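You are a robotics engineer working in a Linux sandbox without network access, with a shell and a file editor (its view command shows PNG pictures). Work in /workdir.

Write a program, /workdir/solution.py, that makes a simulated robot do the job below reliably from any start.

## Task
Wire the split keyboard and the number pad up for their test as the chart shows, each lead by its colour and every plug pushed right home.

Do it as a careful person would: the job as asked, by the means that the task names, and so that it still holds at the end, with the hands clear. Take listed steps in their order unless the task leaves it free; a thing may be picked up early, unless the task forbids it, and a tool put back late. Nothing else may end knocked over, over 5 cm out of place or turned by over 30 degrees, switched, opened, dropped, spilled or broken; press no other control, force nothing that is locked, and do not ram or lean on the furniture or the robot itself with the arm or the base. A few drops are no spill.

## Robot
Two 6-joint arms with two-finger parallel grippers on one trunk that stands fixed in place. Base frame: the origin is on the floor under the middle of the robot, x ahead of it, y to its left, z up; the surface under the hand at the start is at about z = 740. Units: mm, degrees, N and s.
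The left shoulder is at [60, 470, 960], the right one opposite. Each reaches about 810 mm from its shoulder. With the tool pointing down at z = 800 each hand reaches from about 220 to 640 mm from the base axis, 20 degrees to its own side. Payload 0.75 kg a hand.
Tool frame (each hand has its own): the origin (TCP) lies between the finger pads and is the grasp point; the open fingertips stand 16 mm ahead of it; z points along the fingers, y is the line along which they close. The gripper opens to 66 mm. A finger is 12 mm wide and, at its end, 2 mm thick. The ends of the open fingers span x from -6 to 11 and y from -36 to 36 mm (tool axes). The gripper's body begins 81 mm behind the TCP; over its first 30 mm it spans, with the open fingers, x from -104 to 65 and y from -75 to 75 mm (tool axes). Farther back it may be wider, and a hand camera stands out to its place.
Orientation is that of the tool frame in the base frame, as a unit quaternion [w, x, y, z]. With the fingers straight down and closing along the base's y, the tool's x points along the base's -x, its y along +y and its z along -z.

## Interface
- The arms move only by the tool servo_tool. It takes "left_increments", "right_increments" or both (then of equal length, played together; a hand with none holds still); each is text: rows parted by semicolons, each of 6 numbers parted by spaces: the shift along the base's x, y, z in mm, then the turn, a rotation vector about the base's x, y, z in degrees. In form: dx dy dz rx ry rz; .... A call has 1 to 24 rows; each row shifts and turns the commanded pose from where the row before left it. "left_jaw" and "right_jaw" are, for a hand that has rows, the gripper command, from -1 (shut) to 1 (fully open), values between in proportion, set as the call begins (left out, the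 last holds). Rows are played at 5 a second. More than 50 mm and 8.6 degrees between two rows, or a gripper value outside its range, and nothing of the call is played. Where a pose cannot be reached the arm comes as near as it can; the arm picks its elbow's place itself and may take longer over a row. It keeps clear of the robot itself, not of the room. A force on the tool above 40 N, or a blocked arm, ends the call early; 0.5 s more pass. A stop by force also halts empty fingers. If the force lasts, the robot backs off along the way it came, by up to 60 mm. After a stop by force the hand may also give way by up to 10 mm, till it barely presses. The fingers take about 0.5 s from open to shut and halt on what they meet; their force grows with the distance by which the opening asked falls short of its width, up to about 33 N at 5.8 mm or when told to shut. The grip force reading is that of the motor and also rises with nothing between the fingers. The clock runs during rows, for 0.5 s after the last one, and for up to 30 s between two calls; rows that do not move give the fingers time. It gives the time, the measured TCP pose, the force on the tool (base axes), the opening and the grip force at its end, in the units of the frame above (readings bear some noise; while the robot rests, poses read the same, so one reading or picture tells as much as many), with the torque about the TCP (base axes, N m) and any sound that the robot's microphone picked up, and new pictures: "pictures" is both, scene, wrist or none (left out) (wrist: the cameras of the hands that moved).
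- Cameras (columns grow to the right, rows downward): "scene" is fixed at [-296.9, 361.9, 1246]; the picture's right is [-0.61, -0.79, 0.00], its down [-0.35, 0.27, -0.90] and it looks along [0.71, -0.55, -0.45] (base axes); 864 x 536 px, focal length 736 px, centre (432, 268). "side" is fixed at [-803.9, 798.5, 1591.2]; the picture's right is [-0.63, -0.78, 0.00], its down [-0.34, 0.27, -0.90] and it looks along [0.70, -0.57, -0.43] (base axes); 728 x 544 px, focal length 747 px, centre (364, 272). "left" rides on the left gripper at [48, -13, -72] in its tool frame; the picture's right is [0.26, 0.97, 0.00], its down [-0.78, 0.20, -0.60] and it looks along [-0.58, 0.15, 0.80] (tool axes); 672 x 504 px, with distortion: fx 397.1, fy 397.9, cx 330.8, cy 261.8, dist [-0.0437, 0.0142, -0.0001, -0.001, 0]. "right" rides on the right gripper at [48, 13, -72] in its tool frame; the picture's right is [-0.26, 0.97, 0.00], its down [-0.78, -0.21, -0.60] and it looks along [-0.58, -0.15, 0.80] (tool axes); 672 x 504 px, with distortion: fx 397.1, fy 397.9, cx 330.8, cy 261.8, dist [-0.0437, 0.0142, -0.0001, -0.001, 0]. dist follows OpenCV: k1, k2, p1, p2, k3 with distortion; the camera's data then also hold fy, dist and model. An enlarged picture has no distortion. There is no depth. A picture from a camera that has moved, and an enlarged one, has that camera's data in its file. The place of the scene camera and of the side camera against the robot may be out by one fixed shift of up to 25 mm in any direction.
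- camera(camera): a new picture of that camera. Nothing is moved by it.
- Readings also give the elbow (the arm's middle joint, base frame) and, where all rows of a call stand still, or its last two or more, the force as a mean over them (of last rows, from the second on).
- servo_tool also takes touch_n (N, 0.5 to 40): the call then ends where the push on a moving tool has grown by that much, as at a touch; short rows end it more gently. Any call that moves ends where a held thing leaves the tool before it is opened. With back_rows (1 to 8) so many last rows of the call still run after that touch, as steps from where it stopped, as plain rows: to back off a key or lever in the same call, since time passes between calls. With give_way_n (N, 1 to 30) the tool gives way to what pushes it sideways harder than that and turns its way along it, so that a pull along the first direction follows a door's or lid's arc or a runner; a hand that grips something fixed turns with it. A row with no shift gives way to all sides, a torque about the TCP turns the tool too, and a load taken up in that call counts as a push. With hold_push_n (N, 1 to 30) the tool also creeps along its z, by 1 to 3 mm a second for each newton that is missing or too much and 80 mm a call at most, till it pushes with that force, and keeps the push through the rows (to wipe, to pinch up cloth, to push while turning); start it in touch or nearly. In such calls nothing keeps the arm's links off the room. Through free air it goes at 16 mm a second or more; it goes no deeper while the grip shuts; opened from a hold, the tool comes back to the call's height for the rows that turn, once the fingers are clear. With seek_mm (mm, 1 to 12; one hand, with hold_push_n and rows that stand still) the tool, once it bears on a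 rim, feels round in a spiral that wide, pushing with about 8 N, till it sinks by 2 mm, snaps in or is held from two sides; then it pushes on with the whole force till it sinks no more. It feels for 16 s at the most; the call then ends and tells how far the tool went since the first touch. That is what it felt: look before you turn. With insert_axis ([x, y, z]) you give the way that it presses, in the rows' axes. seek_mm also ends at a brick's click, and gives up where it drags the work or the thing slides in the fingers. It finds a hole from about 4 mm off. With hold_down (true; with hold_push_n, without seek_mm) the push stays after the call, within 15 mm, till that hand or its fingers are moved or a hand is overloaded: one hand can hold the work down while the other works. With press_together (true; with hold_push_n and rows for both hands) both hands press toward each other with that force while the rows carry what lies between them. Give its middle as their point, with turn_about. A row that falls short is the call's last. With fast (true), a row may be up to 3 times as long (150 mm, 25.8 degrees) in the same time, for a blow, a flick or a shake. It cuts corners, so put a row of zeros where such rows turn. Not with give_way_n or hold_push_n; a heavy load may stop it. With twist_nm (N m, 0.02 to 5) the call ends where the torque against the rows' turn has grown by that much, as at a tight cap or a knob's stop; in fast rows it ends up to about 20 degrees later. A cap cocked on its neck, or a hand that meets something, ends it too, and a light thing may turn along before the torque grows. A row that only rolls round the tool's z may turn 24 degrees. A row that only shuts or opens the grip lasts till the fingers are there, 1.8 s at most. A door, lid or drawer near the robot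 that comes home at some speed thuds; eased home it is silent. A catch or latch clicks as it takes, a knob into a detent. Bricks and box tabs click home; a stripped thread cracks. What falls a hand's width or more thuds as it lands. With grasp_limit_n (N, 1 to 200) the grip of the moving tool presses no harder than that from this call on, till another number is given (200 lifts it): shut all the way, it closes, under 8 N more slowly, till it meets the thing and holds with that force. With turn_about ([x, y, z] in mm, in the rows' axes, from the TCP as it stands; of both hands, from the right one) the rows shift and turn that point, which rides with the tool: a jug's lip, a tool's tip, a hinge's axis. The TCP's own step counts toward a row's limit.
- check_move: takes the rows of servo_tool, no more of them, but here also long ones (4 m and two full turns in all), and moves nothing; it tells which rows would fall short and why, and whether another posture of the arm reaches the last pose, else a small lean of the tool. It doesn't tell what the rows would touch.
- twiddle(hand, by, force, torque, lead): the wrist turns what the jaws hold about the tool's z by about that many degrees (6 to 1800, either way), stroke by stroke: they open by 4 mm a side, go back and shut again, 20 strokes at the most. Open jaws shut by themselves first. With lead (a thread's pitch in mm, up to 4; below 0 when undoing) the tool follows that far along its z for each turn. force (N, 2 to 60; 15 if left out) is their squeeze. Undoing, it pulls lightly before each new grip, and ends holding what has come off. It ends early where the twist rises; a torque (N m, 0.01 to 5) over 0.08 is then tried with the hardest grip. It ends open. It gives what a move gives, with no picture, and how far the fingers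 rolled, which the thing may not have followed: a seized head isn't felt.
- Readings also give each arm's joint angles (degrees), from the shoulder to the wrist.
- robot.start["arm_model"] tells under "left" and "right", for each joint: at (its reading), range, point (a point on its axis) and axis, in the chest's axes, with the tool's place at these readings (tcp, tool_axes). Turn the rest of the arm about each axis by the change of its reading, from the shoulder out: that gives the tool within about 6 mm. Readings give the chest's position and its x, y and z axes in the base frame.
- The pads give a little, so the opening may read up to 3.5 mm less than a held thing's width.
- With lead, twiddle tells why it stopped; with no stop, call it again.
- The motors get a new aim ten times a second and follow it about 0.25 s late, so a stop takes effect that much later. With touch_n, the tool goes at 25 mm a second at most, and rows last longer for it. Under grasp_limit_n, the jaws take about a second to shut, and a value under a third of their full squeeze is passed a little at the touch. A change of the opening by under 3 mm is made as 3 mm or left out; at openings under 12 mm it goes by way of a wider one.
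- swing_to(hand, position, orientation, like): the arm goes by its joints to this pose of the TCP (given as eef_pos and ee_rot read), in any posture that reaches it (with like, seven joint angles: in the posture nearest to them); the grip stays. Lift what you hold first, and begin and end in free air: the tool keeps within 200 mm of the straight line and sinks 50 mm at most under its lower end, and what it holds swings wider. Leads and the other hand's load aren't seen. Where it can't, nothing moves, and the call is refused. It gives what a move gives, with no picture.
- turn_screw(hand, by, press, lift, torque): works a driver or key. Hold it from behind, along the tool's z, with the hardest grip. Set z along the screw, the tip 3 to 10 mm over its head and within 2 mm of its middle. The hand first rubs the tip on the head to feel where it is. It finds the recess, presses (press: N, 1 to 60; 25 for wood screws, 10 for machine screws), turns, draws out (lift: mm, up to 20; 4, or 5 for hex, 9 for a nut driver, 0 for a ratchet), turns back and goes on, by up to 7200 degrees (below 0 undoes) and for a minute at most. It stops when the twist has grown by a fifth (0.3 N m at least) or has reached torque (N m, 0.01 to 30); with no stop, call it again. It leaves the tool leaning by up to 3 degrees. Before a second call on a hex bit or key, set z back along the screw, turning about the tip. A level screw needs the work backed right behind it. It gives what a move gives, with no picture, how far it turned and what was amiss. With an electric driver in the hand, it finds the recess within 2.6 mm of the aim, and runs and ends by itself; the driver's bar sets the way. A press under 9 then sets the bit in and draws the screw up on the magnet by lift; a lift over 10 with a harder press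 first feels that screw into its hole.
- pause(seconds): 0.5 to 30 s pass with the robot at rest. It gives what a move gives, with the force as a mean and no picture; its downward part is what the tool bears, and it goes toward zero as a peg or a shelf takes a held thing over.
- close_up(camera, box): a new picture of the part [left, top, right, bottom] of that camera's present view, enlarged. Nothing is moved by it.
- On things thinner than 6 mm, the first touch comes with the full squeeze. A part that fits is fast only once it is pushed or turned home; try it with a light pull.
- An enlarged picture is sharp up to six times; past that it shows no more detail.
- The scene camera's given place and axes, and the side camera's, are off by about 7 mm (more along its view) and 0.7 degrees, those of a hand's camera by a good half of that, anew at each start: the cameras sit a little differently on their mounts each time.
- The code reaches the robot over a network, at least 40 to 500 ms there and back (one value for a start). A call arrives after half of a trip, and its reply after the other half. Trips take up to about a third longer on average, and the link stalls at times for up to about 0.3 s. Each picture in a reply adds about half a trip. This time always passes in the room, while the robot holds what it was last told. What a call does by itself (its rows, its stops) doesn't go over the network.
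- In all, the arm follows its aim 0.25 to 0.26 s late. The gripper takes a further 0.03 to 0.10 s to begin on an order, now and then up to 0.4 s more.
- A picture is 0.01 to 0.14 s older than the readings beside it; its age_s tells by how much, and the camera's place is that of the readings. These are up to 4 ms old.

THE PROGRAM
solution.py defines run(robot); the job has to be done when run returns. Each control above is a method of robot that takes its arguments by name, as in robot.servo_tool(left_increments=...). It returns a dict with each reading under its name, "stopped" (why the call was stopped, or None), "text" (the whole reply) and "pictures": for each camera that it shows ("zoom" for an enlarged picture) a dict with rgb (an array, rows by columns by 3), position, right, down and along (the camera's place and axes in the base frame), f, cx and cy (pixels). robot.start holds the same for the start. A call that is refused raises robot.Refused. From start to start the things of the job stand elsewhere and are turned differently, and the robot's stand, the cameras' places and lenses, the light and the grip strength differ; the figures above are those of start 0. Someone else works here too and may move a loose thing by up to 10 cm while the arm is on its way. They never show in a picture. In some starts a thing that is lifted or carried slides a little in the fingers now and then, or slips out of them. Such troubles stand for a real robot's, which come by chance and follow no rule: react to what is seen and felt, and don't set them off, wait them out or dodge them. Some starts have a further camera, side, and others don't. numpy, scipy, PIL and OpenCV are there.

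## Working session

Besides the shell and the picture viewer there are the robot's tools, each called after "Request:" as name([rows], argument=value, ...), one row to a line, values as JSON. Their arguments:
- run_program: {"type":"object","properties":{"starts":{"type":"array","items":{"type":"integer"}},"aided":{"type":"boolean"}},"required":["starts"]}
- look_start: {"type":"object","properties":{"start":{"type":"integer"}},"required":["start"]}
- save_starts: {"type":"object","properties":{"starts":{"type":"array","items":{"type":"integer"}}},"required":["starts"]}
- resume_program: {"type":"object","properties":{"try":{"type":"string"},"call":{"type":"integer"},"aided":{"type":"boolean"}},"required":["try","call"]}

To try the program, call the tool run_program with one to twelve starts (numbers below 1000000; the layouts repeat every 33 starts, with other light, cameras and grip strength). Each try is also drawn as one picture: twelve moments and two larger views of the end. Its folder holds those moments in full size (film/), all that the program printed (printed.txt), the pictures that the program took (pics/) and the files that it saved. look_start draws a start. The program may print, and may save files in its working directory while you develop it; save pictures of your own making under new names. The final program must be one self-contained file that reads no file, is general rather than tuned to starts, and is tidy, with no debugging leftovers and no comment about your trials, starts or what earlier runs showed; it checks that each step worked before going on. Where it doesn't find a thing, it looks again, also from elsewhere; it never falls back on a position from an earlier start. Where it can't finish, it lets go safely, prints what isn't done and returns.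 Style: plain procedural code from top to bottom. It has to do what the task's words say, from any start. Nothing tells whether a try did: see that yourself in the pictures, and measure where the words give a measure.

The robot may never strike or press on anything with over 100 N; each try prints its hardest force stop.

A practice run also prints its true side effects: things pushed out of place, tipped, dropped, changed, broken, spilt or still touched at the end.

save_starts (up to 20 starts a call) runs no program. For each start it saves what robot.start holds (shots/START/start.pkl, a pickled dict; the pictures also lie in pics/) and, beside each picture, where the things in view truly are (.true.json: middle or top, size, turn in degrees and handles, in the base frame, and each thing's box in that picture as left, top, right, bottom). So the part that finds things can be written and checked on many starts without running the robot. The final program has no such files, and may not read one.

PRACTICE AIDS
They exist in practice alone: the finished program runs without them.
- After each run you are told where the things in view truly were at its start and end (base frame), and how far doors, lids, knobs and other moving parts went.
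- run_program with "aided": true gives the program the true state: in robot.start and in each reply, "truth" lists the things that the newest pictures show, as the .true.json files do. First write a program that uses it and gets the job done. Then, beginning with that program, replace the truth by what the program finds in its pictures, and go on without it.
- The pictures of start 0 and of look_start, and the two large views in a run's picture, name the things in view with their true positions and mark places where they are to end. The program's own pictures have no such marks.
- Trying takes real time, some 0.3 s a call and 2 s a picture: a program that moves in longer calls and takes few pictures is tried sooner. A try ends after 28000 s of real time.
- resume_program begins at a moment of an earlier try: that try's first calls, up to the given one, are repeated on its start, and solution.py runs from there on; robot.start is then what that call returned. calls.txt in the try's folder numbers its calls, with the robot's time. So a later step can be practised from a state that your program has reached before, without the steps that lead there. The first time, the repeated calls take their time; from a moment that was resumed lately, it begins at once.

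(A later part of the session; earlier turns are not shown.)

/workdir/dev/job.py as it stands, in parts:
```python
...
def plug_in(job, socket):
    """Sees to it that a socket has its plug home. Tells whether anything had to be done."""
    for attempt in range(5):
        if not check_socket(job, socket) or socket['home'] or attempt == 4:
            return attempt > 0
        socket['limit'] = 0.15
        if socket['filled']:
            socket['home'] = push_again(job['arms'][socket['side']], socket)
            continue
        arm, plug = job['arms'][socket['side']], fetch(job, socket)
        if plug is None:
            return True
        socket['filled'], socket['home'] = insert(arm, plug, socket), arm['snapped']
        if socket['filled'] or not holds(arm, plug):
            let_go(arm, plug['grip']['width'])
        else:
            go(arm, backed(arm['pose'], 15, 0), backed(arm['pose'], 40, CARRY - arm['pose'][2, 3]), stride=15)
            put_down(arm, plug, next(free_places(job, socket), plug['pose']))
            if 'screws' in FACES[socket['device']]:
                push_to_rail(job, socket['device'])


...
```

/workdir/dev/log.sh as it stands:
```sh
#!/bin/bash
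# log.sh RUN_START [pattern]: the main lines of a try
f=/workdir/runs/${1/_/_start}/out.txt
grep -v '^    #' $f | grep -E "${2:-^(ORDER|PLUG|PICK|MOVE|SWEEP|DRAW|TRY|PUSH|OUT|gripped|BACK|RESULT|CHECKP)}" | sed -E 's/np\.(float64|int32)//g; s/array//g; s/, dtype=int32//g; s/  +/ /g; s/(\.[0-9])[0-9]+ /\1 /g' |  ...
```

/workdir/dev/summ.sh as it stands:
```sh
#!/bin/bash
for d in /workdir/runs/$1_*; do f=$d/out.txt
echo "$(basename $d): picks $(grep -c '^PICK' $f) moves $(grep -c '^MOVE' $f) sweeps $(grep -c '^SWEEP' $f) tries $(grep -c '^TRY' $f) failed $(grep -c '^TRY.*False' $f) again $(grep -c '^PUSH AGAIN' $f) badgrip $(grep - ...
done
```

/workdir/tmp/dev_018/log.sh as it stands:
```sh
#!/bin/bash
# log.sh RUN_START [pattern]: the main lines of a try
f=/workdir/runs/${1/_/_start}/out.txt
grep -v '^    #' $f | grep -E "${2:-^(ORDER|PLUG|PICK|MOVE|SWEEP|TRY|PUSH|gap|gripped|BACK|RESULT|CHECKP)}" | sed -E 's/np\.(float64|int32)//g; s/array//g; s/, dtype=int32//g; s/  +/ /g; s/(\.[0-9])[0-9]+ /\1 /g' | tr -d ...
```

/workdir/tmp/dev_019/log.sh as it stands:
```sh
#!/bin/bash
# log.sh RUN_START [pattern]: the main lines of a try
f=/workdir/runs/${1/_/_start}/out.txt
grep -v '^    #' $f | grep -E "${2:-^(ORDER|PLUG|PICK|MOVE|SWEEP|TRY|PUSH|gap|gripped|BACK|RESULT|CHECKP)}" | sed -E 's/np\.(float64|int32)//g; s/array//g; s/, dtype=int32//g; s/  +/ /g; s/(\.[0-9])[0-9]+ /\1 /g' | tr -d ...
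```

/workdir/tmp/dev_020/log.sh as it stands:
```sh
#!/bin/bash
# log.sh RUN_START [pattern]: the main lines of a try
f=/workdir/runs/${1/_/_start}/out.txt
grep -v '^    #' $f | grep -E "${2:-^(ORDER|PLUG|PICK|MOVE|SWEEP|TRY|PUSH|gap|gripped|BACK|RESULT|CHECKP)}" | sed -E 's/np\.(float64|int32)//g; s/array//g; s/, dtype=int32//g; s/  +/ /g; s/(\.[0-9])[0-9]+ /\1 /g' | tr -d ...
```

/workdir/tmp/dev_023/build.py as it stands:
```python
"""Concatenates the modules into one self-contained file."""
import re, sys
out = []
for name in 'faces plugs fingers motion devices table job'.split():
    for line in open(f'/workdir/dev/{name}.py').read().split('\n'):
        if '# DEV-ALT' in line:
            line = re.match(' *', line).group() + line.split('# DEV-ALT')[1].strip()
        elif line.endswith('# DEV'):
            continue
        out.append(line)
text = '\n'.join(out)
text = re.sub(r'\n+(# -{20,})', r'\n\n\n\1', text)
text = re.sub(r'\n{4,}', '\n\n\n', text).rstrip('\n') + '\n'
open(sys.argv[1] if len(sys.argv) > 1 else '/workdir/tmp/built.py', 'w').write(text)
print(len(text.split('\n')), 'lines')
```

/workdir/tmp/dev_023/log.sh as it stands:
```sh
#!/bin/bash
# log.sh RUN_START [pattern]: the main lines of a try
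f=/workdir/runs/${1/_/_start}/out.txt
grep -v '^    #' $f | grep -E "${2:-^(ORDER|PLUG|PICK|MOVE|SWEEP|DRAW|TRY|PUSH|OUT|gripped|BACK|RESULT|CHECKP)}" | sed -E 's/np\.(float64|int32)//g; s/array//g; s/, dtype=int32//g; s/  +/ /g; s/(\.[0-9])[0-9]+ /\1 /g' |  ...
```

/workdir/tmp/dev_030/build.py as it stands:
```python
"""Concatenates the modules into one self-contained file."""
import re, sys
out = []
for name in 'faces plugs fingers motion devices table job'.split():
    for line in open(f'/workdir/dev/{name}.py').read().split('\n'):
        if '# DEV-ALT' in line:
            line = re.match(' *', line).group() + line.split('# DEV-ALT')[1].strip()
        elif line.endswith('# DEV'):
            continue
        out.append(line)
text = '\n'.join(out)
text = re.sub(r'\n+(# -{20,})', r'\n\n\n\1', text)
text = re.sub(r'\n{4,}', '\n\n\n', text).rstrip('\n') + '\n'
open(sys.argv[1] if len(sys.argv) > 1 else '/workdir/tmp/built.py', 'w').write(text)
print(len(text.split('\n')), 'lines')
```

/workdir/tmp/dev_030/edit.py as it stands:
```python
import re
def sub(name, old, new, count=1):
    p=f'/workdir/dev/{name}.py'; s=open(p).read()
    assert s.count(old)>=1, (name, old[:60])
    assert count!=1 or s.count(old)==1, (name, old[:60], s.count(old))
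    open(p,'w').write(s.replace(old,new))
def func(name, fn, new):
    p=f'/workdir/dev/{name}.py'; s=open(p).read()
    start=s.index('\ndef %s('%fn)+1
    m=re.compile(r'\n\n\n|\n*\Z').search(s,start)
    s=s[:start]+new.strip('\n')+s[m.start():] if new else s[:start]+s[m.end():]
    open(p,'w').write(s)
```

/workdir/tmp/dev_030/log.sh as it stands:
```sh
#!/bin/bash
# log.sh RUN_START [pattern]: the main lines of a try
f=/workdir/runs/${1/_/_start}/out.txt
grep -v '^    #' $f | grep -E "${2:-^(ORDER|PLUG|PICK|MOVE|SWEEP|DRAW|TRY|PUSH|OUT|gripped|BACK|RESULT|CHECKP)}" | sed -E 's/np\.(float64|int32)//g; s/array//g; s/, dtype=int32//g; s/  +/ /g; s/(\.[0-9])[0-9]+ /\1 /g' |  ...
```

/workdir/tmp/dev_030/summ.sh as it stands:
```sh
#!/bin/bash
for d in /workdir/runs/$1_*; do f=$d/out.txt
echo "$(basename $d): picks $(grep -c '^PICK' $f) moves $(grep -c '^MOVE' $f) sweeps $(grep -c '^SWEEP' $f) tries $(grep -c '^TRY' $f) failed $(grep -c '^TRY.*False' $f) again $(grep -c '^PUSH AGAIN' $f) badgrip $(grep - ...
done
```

```bash
cd /workdir; dev/log.sh 041_222 '^(push |PUSH|TRY|OUT|CHECKP|gap)' 150 | grep -v "^CHECKPOINT.*\(yellow\|blue\|red\)" | awk '/CHECKPOINT/{p=($3=="black")} /^TRY wide|^TRY large/{p=0} p' | head -80; dev/log.sh 041_225 '^(push |PUSH|TRY|OUT|CHECKP)' 150 | grep -B16 -A3 "PUSH AGAIN"
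```

```text
CHECKPOINT 121 black supply
OUT None 0
push 5 (0, 0, 0) [ 3.9 -0.0 0.38] False [-14. 2.3 5.2] 
push 5 (0, 0, 0) [4.9 0.0 0.49] False [-17.8 1. 6. ] 
push 12 (0, 0, 0) [ 7.6 -0.0 0.55] False [-7.8 0.6 1.8] 
push 19 (0, 0, 0) [9.6 0.1 0.4] True [-21.9 1.5 2. ] 
push 19 (0, 0, 0) [ 9.7 -0.0 0.34] True [-27.7 1.7 3.5] 
TRY power supply right 20 home True [ 9.7 -0.0 0.34]
gap power [ 1.4 0.1 -1.2 1. -2.8 -0.35] 0.7 [(0.75, ([ 0.8, 0.1, -0.6])), (0.77, ([ 1.3, 0.1, -1.1])), (0.78, ([ 1.5, 0.1, -1.2]))]
OUT 0.4 0.15
push 5 (0, 0, 0) [10.3 0.4 0.34] False [-17.1 1.7 7. ] 
push 12 (0, 0, 0) [10.3 0.4 0.02] False [-21.4 1.2 6.3] 
push 19 (0, 0, 0) [10.5 0.4 0.07] False [-19.8 0.3 2.8] 
push 26 (0, 0, 0) [10.5 0.4 -0.09] False [-28.9 0.5 2.7] 
PUSH AGAIN 0.4 True False
gap power [ 1.5 0.0 -1.1 -1.4 -0.4 -0.69] 0.7 [(0.77, ([ 1.2, 0.1, -0.8])), (0.79, ([ 1.5, 0.1, -1. ])), (0.79, ([ 1.6, 0.1, -1.1]))]
OUT 0.1 0.15
CHECKPOINT 216 black tester
OUT None 0
push 5 (0, 0, 0) [ 4.2 -0.0 0.03] False [-16. -3. 4.3] 
push 5 (0, 0, 0) [ 4.7 -0.1 0.02] False [-17.5 -2.8 6.4] 
push 12 (0, 0, 0) [ 6.9 -0.0 0.42] False [-8.1 0.8 -0.5] 
push 19 (0, 0, 0) [ 9.2 -0.0 0.22] True [-24. -3. 1.6] 
push 19 (0, 0, 0) [ 9.4 -0.0 -0. ] True [-29.2 -5.9 5.5] 
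TRY power tester right 20 home True [ 9.4 -0.0 -0. ]
gap power [ 1.1 0.0 0.0 -2.0 -3.9 0.48] 0.7 [(0.77, ([0.8, 0.1, 0.3])), (0.78, ([1.1, 0.1, 0.1])), (0.78, ([1.2, 0.1, 0. ]))]
OUT -0.3 0.15
CHECKPOINT 631 black supply
gap power [ 1.5 0.1 -1.0 1.1 -1.3 -0.64] 0.7 [(0.75, ([ 1.1, 0.2, -0.6])), (0.78, ([ 1.4, 0.1, -0.9])), (0.79, ([ 1.6, 0.1, -1.1]))]
OUT 0.1 0.15
push 5 (0, 0, 0) [9.9 0.4 1.06] False [-14.3 1.9 4.8] 
push 12 (0, 0, 0) [10.2 0.4 0.83] False [-19.2 -1.3 7.6] 
push 19 (0, 0, 0) [10.3 0.6 0.86] False [-18.7 -1.3 7.7] 
push 26 (0, 0, 0) [10.3 0.6 0.43] False [-33.3 2.4 3.6] 
PUSH AGAIN 0.1 True False
gap power [ 1.6 0.1 -1.1 1.1 -0.9 -0.33] 0.7 [(0.77, ([ 1.2, 0.1, -0.7])), (0.78, ([ 1.5, 0.1, -1. ])), (0.78, ([ 1.6, 0.1, -1.2]))]
OUT 0.1 0.15
push 5 (0, 0, 0) [10.2 -0.1 0.93] False [-16.8 2. 6.4] 
push 12 (0, 0, 0) [10.2 -0.1 0.94] False [-22.5 1.1 6.1] 
push 19 (0, 0, 0) [10.4 -0.2 0.86] False [-28.1 2.4 5. ] 
push 26 (0, 0, 0) [10.7 -0.0 0.52] False [-26.4 -1.1 5.7] 
PUSH AGAIN 0.1 True False
gap power [ 1.7 0.0 -1.1 -1.5 -1.3 -0.2 ] 0.7 [(0.78, ([ 1.2, 0.1, -0.7])), (0.79, ([ 1.5, 0.1, -1. ])), (0.79, ([ 1.7, 0.1, -1.2]))]
OUT 0.1 0.15
CHECKPOINT 666 black tester
gap power [ 1.2 0.0 -0.1 -1.2 -3.7 0.52] 0.7 [(0.77, ([0.8, 0.1, 0.2])), (0.77, ([1.1, 0. , 0. ])), (0.77, ([ 1.3, 0. , -0.1]))]
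OUT -0.3 -0.04
CHECKPOINT 694 black supply
gap power [ 1.6 0.0 -1.1 -0.7 -0.7 -0.21] 0.8 [(0.78, ([ 1.3, 0.1, -0.8])), (0.8, ([ 1.6, 0. , -1.1])), (0.79, ([ 1.8, 0. , -1.3]))]
OUT 0.1 0.15
push 5 (0, 0, 0) [10.3 -0.0 0.93] False [-17. 1.5 6.5] 
push 12 (0, 0, 0) [10.5 -0.1 0.63] False [-23.9 0.8 5.7] 
push 19 (0, 0, 0) [10.6 -0.2 0.69] False [-18.5 -1. 6. ] 
push 26 (0, 0, 0) [10.7 -0.3 0.48] False [-29.1 -0.4 4.7] 
PUSH AGAIN 0.1 True False
gap power [ 1.7 0.0 -1.2 -1.5 -0.5 -0.11] 0.8 [(0.79, ([ 1.3, 0.1, -0.8])), (0.8, ([ 1.6, 0. , -1.1])), (0.81, ([ 1.7, 0. , -1.2]))]
OUT 0.1 0.15
CHECKPOINT 713 black tester
gap power [ 1.1 0.0 0.1 -2.0 -3.8 0.49] 0.7 [(0.76, ([0.8, 0.1, 0.4])), (0.77, ([1.1, 0.1, 0.2])), (0.77, ([1.1, 0.1, 0.1]))]
OUT -0.4 -0.04
CHECKPOINT 741 black supply
gap power [ 1.6 0.1 0. -1.3 -3.2 0.09] 0.7 [(0.75, ([1.4, 0.2, 0.2])), (0.75, ([1.7, 0.2, 0. ])), (0.62, ([ 1.1, 0. , -1.9]))]
OUT -0.8 0.15
CHECKPOINT 745 black tester
gap power [ 1.2 0.0 -0.0 -1.7 -4.0 0.57] 0.7 [(0.77, ([0.8, 0.1, 0.3])), (0.78, ([1.1, 0.1, 0.1])), (0.78, ([ 1.3, 0.1, -0. ]))]
OUT -0.4 -0.10
CHECKPOINT 673 black tester
OUT -0.5 -0.14
CHECKPOINT 676 white tester
OUT -0.3 0.04
CHECKPOINT 679 white microphone
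OUT -0.3 -0.00
CHECKPOINT 682 yellow tester
OUT 1.6 0.06
push 5 (0, 0, 0) [8.3 0.3 0.11] False [-13.8 -6.7 2.2] 
push 12 (0, 0, 0) [10.4 0.0 0.32] False [-10.5 -0.2 -1.2] 
push 19 (0, 0, 0) [10.8 0.3 0.01] False [-30.1 -9.4 2.2] 
push 26 (0, 0, 0) [10.7 0.1 -0.21] False [-26.7 -1.8 -1.2] 
push 26 (0, 0, 2) [10.7 -0.0 -0.15] False [-24. 2.2 -9.9] 
push 26 (0, 0, -2) [10.8 0.1 -0.38] False [-24.7 2.2 5.4] 
push 26 (0, 2, 0) [10.9 0.2 -0.22] False [-37.6 -11.7 2.6] 
push 26 (0, -2, 0) [11. 0.1 -0.27] False [-14.7 10.7 -3.6] 
PUSH AGAIN 1.6 True False
OUT -0.3 0.15
CHECKPOINT 704 yellow number pad
OUT -0.5 -0.29
```

```bash
cd /workdir/dev; grep -n "^def plug_in" -A26 job.py; cat > /tmp/e94.py <<'EOF'
from edit import *
sub('job', "socket['limit'] = 0.15\n", "socket['limit'] = 0.7 if socket['filled'] else 0.15\n")
EOF
PYTHONPATH=. python /tmp/e94.py; cd ..; rm -rf runs/041*/pics; python dev/build.py tmp/solution_042.py; rm -rf tmp/dev_042; cp -r dev tmp/dev_042
```

```text
245:def plug_in(job, socket):
246-    """Sees to it that a socket has its plug home. Tells whether anything had to be done."""
247-    for attempt in range(5):
248-        if not check_socket(job, socket) or socket['home'] or attempt == 4:
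249-            return attempt > 0
250-        socket['limit'] = 0.15
251-        if socket['filled']:
252-            socket['home'] = push_again(job['arms'][socket['side']], socket)
253-            continue
254-        arm, plug = job['arms'][socket['side']], fetch(job, socket)
255-        if plug is None:
256-            return True
257-        socket['filled'], socket['home'] = insert(arm, plug, socket), arm['snapped']
258-        if socket['filled'] or not holds(arm, plug):
259-            let_go(arm, plug['grip']['width'])
260-        else:
261-            go(arm, backed(arm['pose'], 15, 0), backed(arm['pose'], 40, CARRY - arm['pose'][2, 3]), stride=15)
262-            put_down(arm, plug, next(free_places(job, socket), plug['pose']))
263-            if 'screws' in FACES[socket['device']]:
264-                push_to_rail(job, socket['device'])
265-
266-
267-def make_job(robot):
268-    job = {'arms': {side: make_arm(robot, side) for side in PARK}, 'chance': np.random.default_rng(0), 'sockets': []}
269-    for colour, device, label in CHART:
270-        kind, across = FACES[device]['sockets'][label]
271-        job['sockets'].append({'colour': colour, 'device': device, 'label': label, 'kind': kind, 'across': across, 'filled': False,
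1700 lines
```

Request:
run_program(starts=[228,229,230,231,232,233,236,238,242,247,249,256], aided=true)

```text
start 228: the program ran to its end; ended at 1506 s after 1192 calls; force stops 0; side effects: none; picture: runs/042_start228/film.png
truly, at the start (base frame, mm): red test lead middle [361.0, 13.0, 743.0]; red small jack plug middle [405.0, 160.0, 745.0], turned -17.0 degrees; red small jack plug middle [318.0, -135.0, 745.0], turned 164.0 degrees; blue test lead middle [216.0, 21.0, 742.0]; blue narrow usb plug middle [230.0, 261.0, 744.0], turned -3.0 degrees; blue wide usb plug middle [203.0, -220.0, 745.0], turned 177.0 degrees; yellow test lead middle [275.0, 119.0, 743.0]; yellow narrow usb plug middle [267.0, 284.0, 744.0], turned 3.0 degrees; yellow wide usb plug middle [283.0, -47.0, 745.0], turned -177.0 degrees; white test lead middle [364.0, -386.0, 743.0]; white large jack plug middle [326.0, -223.0, 747.0], turned 13.0 degrees; white large jack plug middle [403.0, -548.0, 747.0], turned -167.0 degrees; black test lead middle [249.0, -294.0, 743.0]; black power plug middle [240.0, -117.0, 746.0], turned 3.0 degrees; black power plug middle [259.0, -470.0, 746.0], turned -177.0 degrees; left keyboard half middle [453.0, 74.0, 786.0], turned 84.0 degrees
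truly, at the end (base frame, mm): red test lead middle [318.0, 152.0, 764.0]; red small jack plug middle [391.0, 192.0, 778.0], turned -90.0 degrees; red small jack plug middle [409.0, 109.0, 780.0], turned 90.0 degrees; blue test lead middle [266.0, -28.0, 751.0]; blue narrow usb plug middle [405.0, 39.0, 780.0], turned -90.0 degrees; blue wide usb plug middle [192.0, -207.0, 751.0], turned 79.0 degrees; yellow test lead middle [318.0, -115.0, 764.0]; yellow narrow usb plug middle [405.0, -65.0, 780.0], turned -90.0 degrees; yellow wide usb plug middle [405.0, -158.0, 780.0], turned -90.0 degrees; white test lead middle [327.0, -319.0, 769.0]; white large jack plug middle [416.0, -254.0, 780.0], turned -90.0 degrees; white large jack plug middle [416.0, -397.0, 780.0], turned 94.0 degrees; black test lead middle [323.0, -404.0, 766.0]; black power plug middle [405.0, -302.0, 780.0], turned -89.0 degrees; black power plug middle [405.0, -497.0, 781.0], turned -90.0 degrees; right keyboard half middle [455.0, 227.0, 785.0], turned 90.0 degrees
Not done: the blue lead is not in the KEYS socket of the tester.

start 229: the program ran to its end; ended at 877 s after 690 calls; force stops 0; side effects: none; picture: runs/042_start229/film.png
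truly, at the start (base frame, mm): red test lead middle [475.0, 42.0, 743.0]; red small jack plug middle [438.0, 191.0, 745.0], turned 14.0 degrees; red small jack plug middle [513.0, -108.0, 745.0], turned -166.0 degrees; blue test lead middle [325.0, -117.0, 742.0]; blue narrow usb plug middle [335.0, 123.0, 744.0], turned -2.0 degrees; blue wide usb plug middle [316.0, -359.0, 745.0], turned 178.0 degrees; yellow test lead middle [458.0, -67.0, 743.0]; yellow narrow usb plug middle [453.0, 98.0, 744.0], turned 2.0 degrees; yellow wide usb plug middle [464.0, -234.0, 745.0], turned -178.0 degrees; white test lead middle [445.0, -375.0, 743.0]; white large jack plug middle [425.0, -209.0, 747.0], turned 7.0 degrees; white large jack plug middle [467.0, -541.0, 747.0], turned -173.0 degrees; black test lead middle [366.0, -351.0, 743.0]; black power plug middle [336.0, -177.0, 746.0], turned 10.0 degrees; black power plug middle [397.0, -525.0, 746.0], turned -170.0 degrees; left keyboard half middle [545.0, 25.0, 785.0], turned 92.0 degrees
truly, at the end (base frame, mm): red test lead middle [424.0, 108.0, 762.0]; red small jack plug middle [509.0, 132.0, 780.0], turned -90.0 degrees; red small jack plug middle [491.0, 61.0, 778.0], turned 94.0 degrees; blue test lead middle [385.0, -136.0, 757.0]; blue narrow usb plug middle [487.0, -9.0, 778.0], turned -90.0 degrees; blue wide usb plug middle [505.0, -256.0, 780.0], turned -90.0 degrees; yellow test lead middle [418.0, -162.0, 763.0]; yellow narrow usb plug middle [505.0, -110.0, 780.0], turned -90.0 degrees; yellow wide usb plug middle [505.0, -208.0, 780.0], turned -90.0 degrees; white test lead middle [436.0, -364.0, 760.0]; white large jack plug middle [516.0, -304.0, 780.0], turned -90.0 degrees; white large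 jack plug middle [516.0, -447.0, 780.0], turned -91.0 degrees; black test lead middle [424.0, -453.0, 765.0]; black power plug middle [506.0, -352.0, 780.0], turned -90.0 degrees; black power plug middle [506.0, -547.0, 780.0], turned -90.0 degrees; right keyboard half middle [573.0, 167.0, 786.0], turned 90.0 degrees

start 230: the program ran to its end; ended at 1089 s after 746 calls; force stops 0; side effects: none; picture: runs/042_start230/film.png
truly, at the start (base frame, mm): red test lead middle [384.0, 127.0, 744.0]; red small jack plug middle [406.0, 271.0, 745.0], turned 11.0 degrees; red small jack plug middle [353.0, -17.0, 745.0], turned -177.0 degrees; blue test lead middle [272.0, 54.0, 742.0]; blue narrow usb plug middle [256.0, 294.0, 744.0], turned 4.0 degrees; blue wide usb plug middle [289.0, -187.0, 745.0], turned -176.0 degrees; yellow test lead middle [379.0, 118.0, 743.0]; yellow narrow usb plug middle [363.0, 283.0, 744.0], turned -1.0 degrees; yellow wide usb plug middle [394.0, -48.0, 745.0], turned 177.0 degrees; white test lead middle [419.0, -382.0, 743.0]; white large jack plug middle [425.0, -215.0, 747.0], turned -2.0 degrees; white large jack plug middle [415.0, -549.0, 747.0], turned 178.0 degrees; black test lead middle [244.0, -293.0, 743.0]; black power plug middle [246.0, -116.0, 746.0], turned 0.0 degrees; black power plug middle [243.0, -470.0, 746.0], turned 180.0 degrees; left keyboard half middle [499.0, 76.0, 785.0], turned 88.0 degrees
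truly, at the end (base frame, mm): red test lead middle [368.0, 162.0, 767.0]; red small jack plug middle [459.0, 189.0, 780.0], turned -91.0 degrees; red small jack plug middle [441.0, 112.0, 778.0], turned 88.0 degrees; blue test lead middle [334.0, -85.0, 757.0]; blue narrow usb plug middle [437.0, 42.0, 778.0], turned -90.0 degrees; blue wide usb plug middle [455.0, -206.0, 780.0], turned -90.0 degrees; yellow test lead middle [369.0, -97.0, 762.0]; yellow narrow usb plug middle [438.0, -72.0, 778.0], turned -90.0 degrees; yellow wide usb plug middle [455.0, -158.0, 780.0], turned -90.0 degrees; white test lead middle [384.0, -321.0, 760.0]; white large jack plug middle [466.0, -254.0, 780.0], turned -90.0 degrees; white large jack plug middle [466.0, -397.0, 780.0], turned -90.0 degrees; black test lead middle [373.0, -403.0, 767.0]; black power plug middle [456.0, -302.0, 780.0], turned -90.0 degrees; black power plug middle [456.0, -497.0, 780.0], turned -91.0 degrees; right keyboard half middle [523.0, 224.0, 786.0], turned 90.0 degrees

start 231: the program ran to its end; ended at 1024 s after 658 calls; force stops 0; side effects: none; picture: runs/042_start231/film.png
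truly, at the start (base frame, mm): red test lead middle [428.0, 57.0, 743.0]; red small jack plug middle [404.0, 209.0, 745.0], turned 9.0 degrees; red small jack plug middle [453.0, -95.0, 745.0], turned -171.0 degrees; blue test lead middle [278.0, -84.0, 742.0]; blue narrow usb plug middle [271.0, 155.0, 744.0], turned 7.0 degrees; blue wide usb plug middle [272.0, -325.0, 745.0], turned 178.0 degrees; yellow test lead middle [315.0, 58.0, 743.0]; yellow narrow usb plug middle [278.0, 219.0, 744.0], turned 15.0 degrees; yellow wide usb plug middle [351.0, -105.0, 745.0], turned -167.0 degrees; white test lead middle [411.0, -300.0, 743.0]; white large jack plug middle [416.0, -133.0, 747.0], turned -2.0 degrees; white large jack plug middle [407.0, -467.0, 747.0], turned 178.0 degrees; black test lead middle [295.0, -406.0, 743.0]; black power plug middle [298.0, -230.0, 746.0], turned -1.0 degrees; black power plug middle [294.0, -583.0, 746.0], turned 179.0 degrees; left keyboard half middle [522.0, 25.0, 786.0], turned 90.0 degrees
truly, at the end (base frame, mm): red test lead middle [368.0, 86.0, 767.0]; red small jack plug middle [441.0, 133.0, 778.0], turned -90.0 degrees; red small jack plug middle [459.0, 60.0, 780.0], turned 89.0 degrees; blue test lead middle [343.0, -130.0, 759.0]; blue narrow usb plug middle [455.0, -10.0, 780.0], turned -90.0 degrees; blue wide usb plug middle [455.0, -256.0, 780.0], turned -90.0 degrees; yellow test lead middle [368.0, -166.0, 764.0]; yellow narrow usb plug middle [455.0, -117.0, 780.0], turned -90.0 degrees; yellow wide usb plug middle [456.0, -208.0, 780.0], turned -90.0 degrees; white test lead middle [380.0, -375.0, 760.0]; white large jack plug middle [466.0, -304.0, 780.0], turned -90.0 degrees; white large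 jack plug middle [466.0, -447.0, 780.0], turned -90.0 degrees; black test lead middle [374.0, -453.0, 765.0]; black power plug middle [456.0, -352.0, 780.0], turned -89.0 degrees; black power plug middle [456.0, -547.0, 780.0], turned -91.0 degrees; right keyboard half middle [505.0, 168.0, 785.0], turned 90.0 degrees

start 232: the program ran to its end; ended at 1006 s after 724 calls; force stops 0; side effects: none; picture: runs/042_start232/film.png
truly, at the start (base frame, mm): red test lead middle [460.0, 142.0, 743.0]; red small jack plug middle [467.0, 296.0, 745.0], turned -3.0 degrees; red small jack plug middle [455.0, -12.0, 745.0], turned 178.0 degrees; blue test lead middle [285.0, -109.0, 742.0]; blue narrow usb plug middle [295.0, 131.0, 744.0], turned -2.0 degrees; blue wide usb plug middle [275.0, -350.0, 745.0], turned 178.0 degrees; yellow test lead middle [323.0, 27.0, 743.0]; yellow narrow usb plug middle [323.0, 193.0, 744.0], turned 0.0 degrees; yellow wide usb plug middle [322.0, -139.0, 745.0], turned 180.0 degrees; white test lead middle [406.0, -274.0, 743.0]; white large jack plug middle [393.0, -107.0, 747.0], turned 4.0 degrees; white large jack plug middle [421.0, -440.0, 747.0], turned -175.0 degrees; black test lead middle [249.0, -243.0, 743.0]; black power plug middle [250.0, -67.0, 746.0], turned 0.0 degrees; black power plug middle [249.0, -420.0, 746.0], turned 180.0 degrees; left keyboard half middle [522.0, 75.0, 786.0], turned 90.0 degrees
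truly, at the end (base frame, mm): red test lead middle [367.0, 143.0, 766.0]; red small jack plug middle [441.0, 184.0, 778.0], turned -90.0 degrees; red small jack plug middle [459.0, 110.0, 780.0], turned 90.0 degrees; blue test lead middle [343.0, -82.0, 758.0]; blue narrow usb plug middle [455.0, 40.0, 780.0], turned -90.0 degrees; blue wide usb plug middle [455.0, -206.0, 780.0], turned -90.0 degrees; yellow test lead middle [368.0, -120.0, 762.0]; yellow narrow usb plug middle [455.0, -75.0, 780.0], turned -90.0 degrees; yellow wide usb plug middle [455.0, -158.0, 780.0], turned -90.0 degrees; white test lead middle [406.0, -322.0, 775.0]; white large jack plug middle [466.0, -254.0, 780.0], turned -90.0 degrees; white large jack plug middle [466.0, -397.0, 780.0], turned 89.0 degrees; black test lead middle [374.0, -395.0, 767.0]; black power plug middle [456.0, -302.0, 780.0], turned -90.0 degrees; black power plug middle [456.0, -497.0, 780.0], turned -90.0 degrees; right keyboard half middle [505.0, 219.0, 785.0], turned 90.0 degrees

start 233: the program ran to its end; ended at 1157 s after 834 calls; force stops 0; side effects: none; picture: runs/042_start233/film.png
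truly, at the start (base frame, mm): red test lead middle [430.0, 125.0, 743.0]; red small jack plug middle [400.0, 276.0, 745.0], turned 11.0 degrees; red small jack plug middle [461.0, -25.0, 745.0], turned -169.0 degrees; blue test lead middle [354.0, -94.0, 742.0]; blue narrow usb plug middle [405.0, 141.0, 744.0], turned -12.0 degrees; blue wide usb plug middle [302.0, -330.0, 745.0], turned 168.0 degrees; yellow test lead middle [324.0, -1.0, 743.0]; yellow narrow usb plug middle [291.0, 161.0, 744.0], turned 12.0 degrees; yellow wide usb plug middle [359.0, -163.0, 745.0], turned -167.0 degrees; white test lead middle [397.0, -369.0, 743.0]; white large jack plug middle [403.0, -202.0, 747.0], turned -2.0 degrees; white large jack plug middle [394.0, -536.0, 747.0], turned 179.0 degrees; black test lead middle [241.0, -308.0, 743.0]; black power plug middle [241.0, -131.0, 746.0], turned 0.0 degrees; black power plug middle [243.0, -485.0, 746.0], turned -180.0 degrees; left keyboard half middle [515.0, 75.0, 786.0], turned 95.0 degrees
truly, at the end (base frame, mm): red test lead middle [381.0, 154.0, 762.0]; red small jack plug middle [459.0, 183.0, 780.0], turned -90.0 degrees; red small jack plug middle [459.0, 112.0, 780.0], turned -91.0 degrees; blue test lead middle [343.0, -84.0, 758.0]; blue narrow usb plug middle [455.0, 42.0, 780.0], turned -89.0 degrees; blue wide usb plug middle [455.0, -206.0, 780.0], turned -90.0 degrees; yellow test lead middle [368.0, -115.0, 764.0]; yellow narrow usb plug middle [455.0, -64.0, 780.0], turned -90.0 degrees; yellow wide usb plug middle [455.0, -158.0, 780.0], turned -90.0 degrees; white test lead middle [378.0, -325.0, 767.0]; white large jack plug middle [466.0, -254.0, 780.0], turned -88.0 degrees; white large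 jack plug middle [466.0, -397.0, 780.0], turned -90.0 degrees; black test lead middle [372.0, -403.0, 770.0]; black power plug middle [456.0, -302.0, 780.0], turned -89.0 degrees; black power plug middle [456.0, -497.0, 780.0], turned -91.0 degrees; right keyboard half middle [523.0, 218.0, 786.0], turned 90.0 degrees

start 236: the program ran to its end; ended at 961 s after 715 calls; force stops 0; side effects: none; picture: runs/042_start236/film.png
truly, at the start (base frame, mm): red test lead middle [347.0, 118.0, 743.0]; red small jack plug middle [375.0, 269.0, 745.0], turned -10.0 degrees; red small jack plug middle [320.0, -34.0, 745.0], turned 170.0 degrees; blue test lead middle [238.0, 62.0, 742.0]; blue narrow usb plug middle [256.0, 302.0, 744.0], turned 0.0 degrees; blue wide usb plug middle [219.0, -179.0, 745.0], turned 176.0 degrees; yellow test lead middle [251.0, 69.0, 744.0]; yellow narrow usb plug middle [226.0, 233.0, 744.0], turned 4.0 degrees; yellow wide usb plug middle [279.0, -95.0, 745.0], turned -174.0 degrees; white test lead middle [349.0, -334.0, 743.0]; white large jack plug middle [334.0, -168.0, 747.0], turned 5.0 degrees; white large jack plug middle [366.0, -500.0, 747.0], turned -175.0 degrees; black test lead middle [270.0, -366.0, 743.0]; black power plug middle [288.0, -190.0, 746.0], turned -6.0 degrees; black power plug middle [254.0, -542.0, 746.0], turned 174.0 degrees; left keyboard half middle [468.0, 85.0, 786.0], turned 90.0 degrees
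truly, at the end (base frame, mm): red test lead middle [326.0, 153.0, 768.0]; red small jack plug middle [409.0, 185.0, 780.0], turned -90.0 degrees; red small jack plug middle [409.0, 120.0, 780.0], turned 90.0 degrees; blue test lead middle [294.0, -76.0, 758.0]; blue narrow usb plug middle [405.0, 50.0, 780.0], turned -90.0 degrees; blue wide usb plug middle [405.0, -206.0, 780.0], turned -90.0 degrees; yellow test lead middle [319.0, -117.0, 762.0]; yellow narrow usb plug middle [405.0, -67.0, 780.0], turned -90.0 degrees; yellow wide usb plug middle [405.0, -158.0, 780.0], turned -90.0 degrees; white test lead middle [327.0, -320.0, 767.0]; white large jack plug middle [416.0, -254.0, 780.0], turned -90.0 degrees; white large jack plug middle [416.0, -397.0, 780.0], turned -90.0 degrees; black test lead middle [324.0, -402.0, 765.0]; black power plug middle [406.0, -302.0, 780.0], turned -89.0 degrees; black power plug middle [406.0, -497.0, 780.0], turned -90.0 degrees; right keyboard half middle [473.0, 220.0, 786.0], turned 90.0 degrees

start 238: the program ran to its end; ended at 829 s after 645 calls; force stops 0; side effects: none; picture: runs/042_start238/film.png
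truly, at the start (base frame, mm): red test lead middle [358.0, 114.0, 743.0]; red small jack plug middle [370.0, 267.0, 745.0], turned -4.0 degrees; red small jack plug middle [348.0, -40.0, 745.0], turned 176.0 degrees; blue test lead middle [268.0, -21.0, 742.0]; blue narrow usb plug middle [261.0, 219.0, 744.0], turned 2.0 degrees; blue wide usb plug middle [275.0, -262.0, 745.0], turned -178.0 degrees; yellow test lead middle [387.0, 17.0, 743.0]; yellow narrow usb plug middle [411.0, 181.0, 744.0], turned -8.0 degrees; yellow wide usb plug middle [363.0, -148.0, 745.0], turned 172.0 degrees; white test lead middle [367.0, -303.0, 744.0]; white large jack plug middle [409.0, -142.0, 747.0], turned -8.0 degrees; white large jack plug middle [289.0, -449.0, 747.0], turned 144.0 degrees; black test lead middle [361.0, -406.0, 743.0]; black power plug middle [318.0, -235.0, 746.0], turned 14.0 degrees; black power plug middle [405.0, -577.0, 746.0], turned -166.0 degrees; left keyboard half middle [516.0, 82.0, 786.0], turned 90.0 degrees
truly, at the end (base frame, mm): red test lead middle [391.0, 160.0, 765.0]; red small jack plug middle [459.0, 185.0, 780.0], turned -90.0 degrees; red small jack plug middle [459.0, 117.0, 780.0], turned 89.0 degrees; blue test lead middle [344.0, -80.0, 758.0]; blue narrow usb plug middle [455.0, 47.0, 780.0], turned -90.0 degrees; blue wide usb plug middle [455.0, -206.0, 780.0], turned -90.0 degrees; yellow test lead middle [368.0, -110.0, 764.0]; yellow narrow usb plug middle [455.0, -57.0, 780.0], turned -91.0 degrees; yellow wide usb plug middle [455.0, -158.0, 780.0], turned -90.0 degrees; white test lead middle [380.0, -316.0, 765.0]; white large jack plug middle [466.0, -254.0, 780.0], turned 90.0 degrees; white large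 jack plug middle [466.0, -397.0, 780.0], turned -90.0 degrees; black test lead middle [374.0, -396.0, 764.0]; black power plug middle [456.0, -303.0, 780.0], turned -89.0 degrees; black power plug middle [456.0, -497.0, 780.0], turned -90.0 degrees; right keyboard half middle [523.0, 220.0, 786.0], turned 90.0 degrees

start 242: the program ran to its end; ended at 900 s after 722 calls; force stops 0; side effects: none; picture: runs/042_start242/film.png
truly, at the start (base frame, mm): red test lead middle [477.0, 30.0, 743.0]; red small jack plug middle [508.0, 181.0, 745.0], turned -11.0 degrees; red small jack plug middle [447.0, -121.0, 745.0], turned 169.0 degrees; blue test lead middle [402.0, -5.0, 742.0]; blue narrow usb plug middle [467.0, 226.0, 744.0], turned -15.0 degrees; blue wide usb plug middle [341.0, -237.0, 745.0], turned 173.0 degrees; yellow test lead middle [345.0, 31.0, 743.0]; yellow narrow usb plug middle [315.0, 193.0, 744.0], turned 11.0 degrees; yellow wide usb plug middle [376.0, -133.0, 745.0], turned -168.0 degrees; white test lead middle [454.0, -399.0, 743.0]; white large jack plug middle [463.0, -233.0, 747.0], turned -3.0 degrees; white large jack plug middle [448.0, -566.0, 747.0], turned 177.0 degrees; black test lead middle [366.0, -437.0, 743.0]; black power plug middle [388.0, -262.0, 746.0], turned -7.0 degrees; black power plug middle [345.0, -613.0, 746.0], turned 173.0 degrees; left keyboard half middle [572.0, 25.0, 786.0], turned 90.0 degrees
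truly, at the end (base frame, mm): red test lead middle [424.0, 99.0, 770.0]; red small jack plug middle [509.0, 135.0, 780.0], turned -90.0 degrees; red small jack plug middle [509.0, 60.0, 780.0], turned 92.0 degrees; blue test lead middle [393.0, -130.0, 758.0]; blue narrow usb plug middle [505.0, -10.0, 779.0], turned -90.0 degrees; blue wide usb plug middle [506.0, -256.0, 780.0], turned -90.0 degrees; yellow test lead middle [418.0, -168.0, 762.0]; yellow narrow usb plug middle [505.0, -121.0, 780.0], turned -90.0 degrees; yellow wide usb plug middle [505.0, -208.0, 780.0], turned -90.0 degrees; white test lead middle [430.0, -370.0, 763.0]; white large jack plug middle [516.0, -304.0, 780.0], turned -90.0 degrees; white large jack plug middle [516.0, -447.0, 780.0], turned -91.0 degrees; black test lead middle [425.0, -456.0, 765.0]; black power plug middle [505.0, -352.0, 780.0], turned -89.0 degrees; black power plug middle [506.0, -547.0, 780.0], turned -91.0 degrees; right keyboard half middle [573.0, 170.0, 786.0], turned 90.0 degrees

start 247: the program ran to its end; ended at 953 s after 732 calls; force stops 1, the hardest at 40 N; side effects: none; picture: runs/042_start247/film.png
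truly, at the start (base frame, mm): red test lead middle [428.0, 132.0, 743.0]; red small jack plug middle [458.0, 284.0, 745.0], turned -11.0 degrees; red small jack plug middle [401.0, -19.0, 745.0], turned 169.0 degrees; blue test lead middle [269.0, 28.0, 742.0]; blue narrow usb plug middle [274.0, 269.0, 744.0], turned -1.0 degrees; blue wide usb plug middle [263.0, -213.0, 745.0], turned 179.0 degrees; yellow test lead middle [358.0, -75.0, 743.0]; yellow narrow usb plug middle [305.0, 81.0, 744.0], turned 19.0 degrees; yellow wide usb plug middle [411.0, -233.0, 745.0], turned -161.0 degrees; white test lead middle [431.0, -291.0, 743.0]; white large jack plug middle [427.0, -124.0, 747.0], turned 2.0 degrees; white large jack plug middle [437.0, -457.0, 747.0], turned -178.0 degrees; black test lead middle [348.0, -380.0, 743.0]; black power plug middle [306.0, -208.0, 746.0], turned 14.0 degrees; black power plug middle [391.0, -552.0, 746.0], turned -166.0 degrees; left keyboard half middle [498.0, 76.0, 785.0], turned 95.0 degrees
truly, at the end (base frame, mm): red test lead middle [373.0, 168.0, 765.0]; red small jack plug middle [458.0, 191.0, 780.0], turned 91.0 degrees; red small jack plug middle [441.0, 110.0, 778.0], turned 98.0 degrees; blue test lead middle [334.0, -87.0, 758.0]; blue narrow usb plug middle [437.0, 40.0, 778.0], turned -89.0 degrees; blue wide usb plug middle [455.0, -206.0, 780.0], turned -90.0 degrees; yellow test lead middle [369.0, -115.0, 762.0]; yellow narrow usb plug middle [455.0, -65.0, 780.0], turned -90.0 degrees; yellow wide usb plug middle [455.0, -158.0, 780.0], turned -90.0 degrees; white test lead middle [389.0, -314.0, 761.0]; white large jack plug middle [466.0, -254.0, 780.0], turned -90.0 degrees; white large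 jack plug middle [466.0, -397.0, 780.0], turned 93.0 degrees; black test lead middle [373.0, -403.0, 766.0]; black power plug middle [455.0, -302.0, 780.0], turned -90.0 degrees; black power plug middle [455.0, -497.0, 780.0], turned -90.0 degrees; right keyboard half middle [522.0, 228.0, 786.0], turned 91.0 degrees

start 249: the program ran to its end; ended at 1153 s after 706 calls; force stops 0; side effects: none; picture: runs/042_start249/film.png
truly, at the start (base frame, mm): red test lead middle [504.0, 119.0, 743.0]; red small jack plug middle [498.0, 273.0, 745.0], turned 2.0 degrees; red small jack plug middle [510.0, -35.0, 745.0], turned -178.0 degrees; blue test lead middle [315.0, -105.0, 742.0]; blue narrow usb plug middle [334.0, 135.0, 744.0], turned -4.0 degrees; blue wide usb plug middle [296.0, -346.0, 745.0], turned 176.0 degrees; yellow test lead middle [381.0, 115.0, 743.0]; yellow narrow usb plug middle [317.0, 268.0, 744.0], turned 23.0 degrees; yellow wide usb plug middle [445.0, -38.0, 745.0], turned -157.0 degrees; white test lead middle [467.0, -287.0, 743.0]; white large jack plug middle [460.0, -120.0, 747.0], turned 2.0 degrees; white large jack plug middle [475.0, -453.0, 747.0], turned -177.0 degrees; black test lead middle [359.0, -371.0, 743.0]; black power plug middle [344.0, -195.0, 746.0], turned 5.0 degrees; black power plug middle [375.0, -547.0, 746.0], turned -175.0 degrees; left keyboard half middle [570.0, 70.0, 786.0], turned 91.0 degrees
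truly, at the end (base frame, mm): red test lead middle [473.0, 153.0, 770.0]; red small jack plug middle [509.0, 185.0, 780.0], turned -90.0 degrees; red small jack plug middle [509.0, 105.0, 780.0], turned 92.0 degrees; blue test lead middle [392.0, -85.0, 758.0]; blue narrow usb plug middle [505.0, 35.0, 780.0], turned -90.0 degrees; blue wide usb plug middle [505.0, -206.0, 780.0], turned -90.0 degrees; yellow test lead middle [418.0, -115.0, 762.0]; yellow narrow usb plug middle [505.0, -66.0, 780.0], turned -91.0 degrees; yellow wide usb plug middle [505.0, -158.0, 780.0], turned -90.0 degrees; white test lead middle [432.0, -323.0, 761.0]; white large jack plug middle [516.0, -254.0, 780.0], turned -90.0 degrees; white large jack plug middle [516.0, -397.0, 780.0], turned -91.0 degrees; black test lead middle [423.0, -403.0, 766.0]; black power plug middle [506.0, -302.0, 780.0], turned -89.0 degrees; black power plug middle [506.0, -497.0, 780.0], turned -90.0 degrees; right keyboard half middle [573.0, 220.0, 786.0], turned 90.0 degrees

start 256: the program ran to its end; ended at 936 s after 695 calls; force stops 0; side effects: none; picture: runs/042_start256/film.png
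truly, at the start (base frame, mm): red test lead middle [334.0, 128.0, 746.0]; red small jack plug middle [385.0, 266.0, 745.0], turned -10.0 degrees; red small jack plug middle [332.0, -5.0, 746.0], turned -149.0 degrees; blue test lead middle [359.0, -44.0, 742.0]; blue narrow usb plug middle [361.0, 195.0, 744.0], turned -3.0 degrees; blue wide usb plug middle [351.0, -285.0, 745.0], turned 179.0 degrees; yellow test lead middle [313.0, 122.0, 743.0]; yellow narrow usb plug middle [331.0, 286.0, 744.0], turned -6.0 degrees; yellow wide usb plug middle [296.0, -44.0, 745.0], turned 174.0 degrees; white test lead middle [389.0, -291.0, 743.0]; white large jack plug middle [397.0, -124.0, 747.0], turned -3.0 degrees; white large jack plug middle [382.0, -458.0, 747.0], turned 177.0 degrees; black test lead middle [260.0, -242.0, 743.0]; black power plug middle [247.0, -66.0, 746.0], turned 4.0 degrees; black power plug middle [275.0, -419.0, 746.0], turned -176.0 degrees; left keyboard half middle [522.0, 74.0, 786.0], turned 90.0 degrees
truly, at the end (base frame, mm): red test lead middle [379.0, 160.0, 761.0]; red small jack plug middle [459.0, 190.0, 780.0], turned -89.0 degrees; red small jack plug middle [459.0, 109.0, 780.0], turned -90.0 degrees; blue test lead middle [367.0, -47.0, 758.0]; blue narrow usb plug middle [455.0, 39.0, 780.0], turned -90.0 degrees; blue wide usb plug middle [455.0, -206.0, 780.0], turned -90.0 degrees; yellow test lead middle [359.0, -121.0, 763.0]; yellow narrow usb plug middle [437.0, -68.0, 778.0], turned -90.0 degrees; yellow wide usb plug middle [455.0, -158.0, 780.0], turned -90.0 degrees; white test lead middle [410.0, -330.0, 768.0]; white large jack plug middle [466.0, -254.0, 780.0], turned -90.0 degrees; white large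 jack plug middle [466.0, -397.0, 780.0], turned -90.0 degrees; black test lead middle [374.0, -404.0, 767.0]; black power plug middle [456.0, -302.0, 780.0], turned -90.0 degrees; black power plug middle [456.0, -497.0, 780.0], turned -90.0 degrees; right keyboard half middle [522.0, 226.0, 786.0], turned 91.0 degrees
```

```bash
cd /workdir; dev/summ.sh 042 | cut -c1-220; ls runs/042_start228/ | head -40
```

```text
042_start228: picks 16 moves 6 sweeps 2 tries 9 failed 0 again 2 badgrip 1 putback 0 stops 0 downs 46 overviews 112 maxOUT 0.17 minheld 0.39 0
042_start229: picks 15 moves 5 sweeps 1 tries 10 failed 0 again 0 badgrip 0 putback 0 stops 0 downs 28 overviews 5 maxOUT -0.26 minheld 0.42 0
042_start230: picks 19 moves 9 sweeps 0 tries 10 failed 1 again 1 badgrip 0 putback -2 stops 0 downs 33 overviews 9 maxOUT 4.50 minheld 0.44 0
042_start231: picks 14 moves 4 sweeps 0 tries 10 failed 0 again 0 badgrip 0 putback 0 stops 0 downs 27 overviews 6 maxOUT -0.31 minheld 0.48 0
042_start232: picks 17 moves 7 sweeps 1 tries 10 failed 0 again 0 badgrip 0 putback -1 stops 0 downs 33 overviews 6 maxOUT -0.21 minheld 0.63 1
042_start233: picks 15 moves 5 sweeps 0 tries 12 failed 2 again 0 badgrip 0 putback 0 stops 0 downs 30 overviews 14 maxOUT -0.15 minheld 0.37 0
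042_start236: picks 16 moves 6 sweeps 1 tries 10 failed 0 again 0 badgrip 1 putback -1 stops 0 downs 31 overviews 9 maxOUT -0.33 minheld 0.58 0
042_start238: picks 13 moves 3 sweeps 0 tries 10 failed 0 again 0 badgrip 0 putback 0 stops 0 downs 26 overviews 8 maxOUT -0.36 minheld 0.61 0
042_start242: picks 13 moves 3 sweeps 1 tries 11 failed 1 again 0 badgrip 0 putback 0 stops 0 downs 28 overviews 6 maxOUT -0.22 minheld 0.56 0
042_start247: picks 14 moves 4 sweeps 1 tries 10 failed 0 again 1 badgrip 0 putback 0 stops 1 downs 28 overviews 9 maxOUT 1.45 minheld 0.50 1
042_start249: picks 16 moves 6 sweeps 0 tries 10 failed 0 again 0 badgrip 0 putback 0 stops 0 downs 28 overviews 6 maxOUT -0.38 minheld 0.61 0
042_start256: picks 14 moves 4 sweeps 0 tries 10 failed 0 again 0 badgrip 0 putback 0 stops 0 downs 31 overviews 8 maxOUT -0.21 minheld 0.55 0
calls.txt
cp_0135_black_supply.pkl
cp_0221_black_tester.pkl
cp_0283_white_tester.pkl
cp_0350_white_microphone.pkl
cp_0395_yellow_tester.pkl
cp_0436_yellow_number_pad.pkl
cp_0484_blue_tester.pkl
cp_0542_blue_left_half.pkl
cp_0628_red_right_half.pkl
cp_0690_red_left_half.pkl
cp_0730_black_supply.pkl
cp_0734_black_tester.pkl
cp_0737_white_tester.pkl
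cp_0740_white_microphone.pkl
cp_0743_yellow_tester.pkl
cp_0746_yellow_number_pad.pkl
cp_0749_blue_tester.pkl
cp_0793_blue_left_half.pkl
cp_0796_red_right_half.pkl
cp_0799_red_left_half.pkl
cp_0802_black_supply.pkl
cp_0806_black_tester.pkl
cp_0809_white_tester.pkl
cp_0812_white_microphone.pkl
cp_0831_yellow_tester.pkl
cp_0834_yellow_number_pad.pkl
cp_0837_blue_tester.pkl
cp_0877_blue_left_half.pkl
cp_0880_red_right_half.pkl
cp_0883_red_left_half.pkl
cp_0886_black_supply.pkl
cp_0906_black_tester.pkl
cp_0909_white_tester.pkl
cp_0912_white_microphone.pkl
cp_0915_yellow_tester.pkl
cp_0918_yellow_number_pad.pkl
cp_0921_blue_tester.pkl
cp_0965_blue_left_half.pkl
cp_0968_red_right_half.pkl
```

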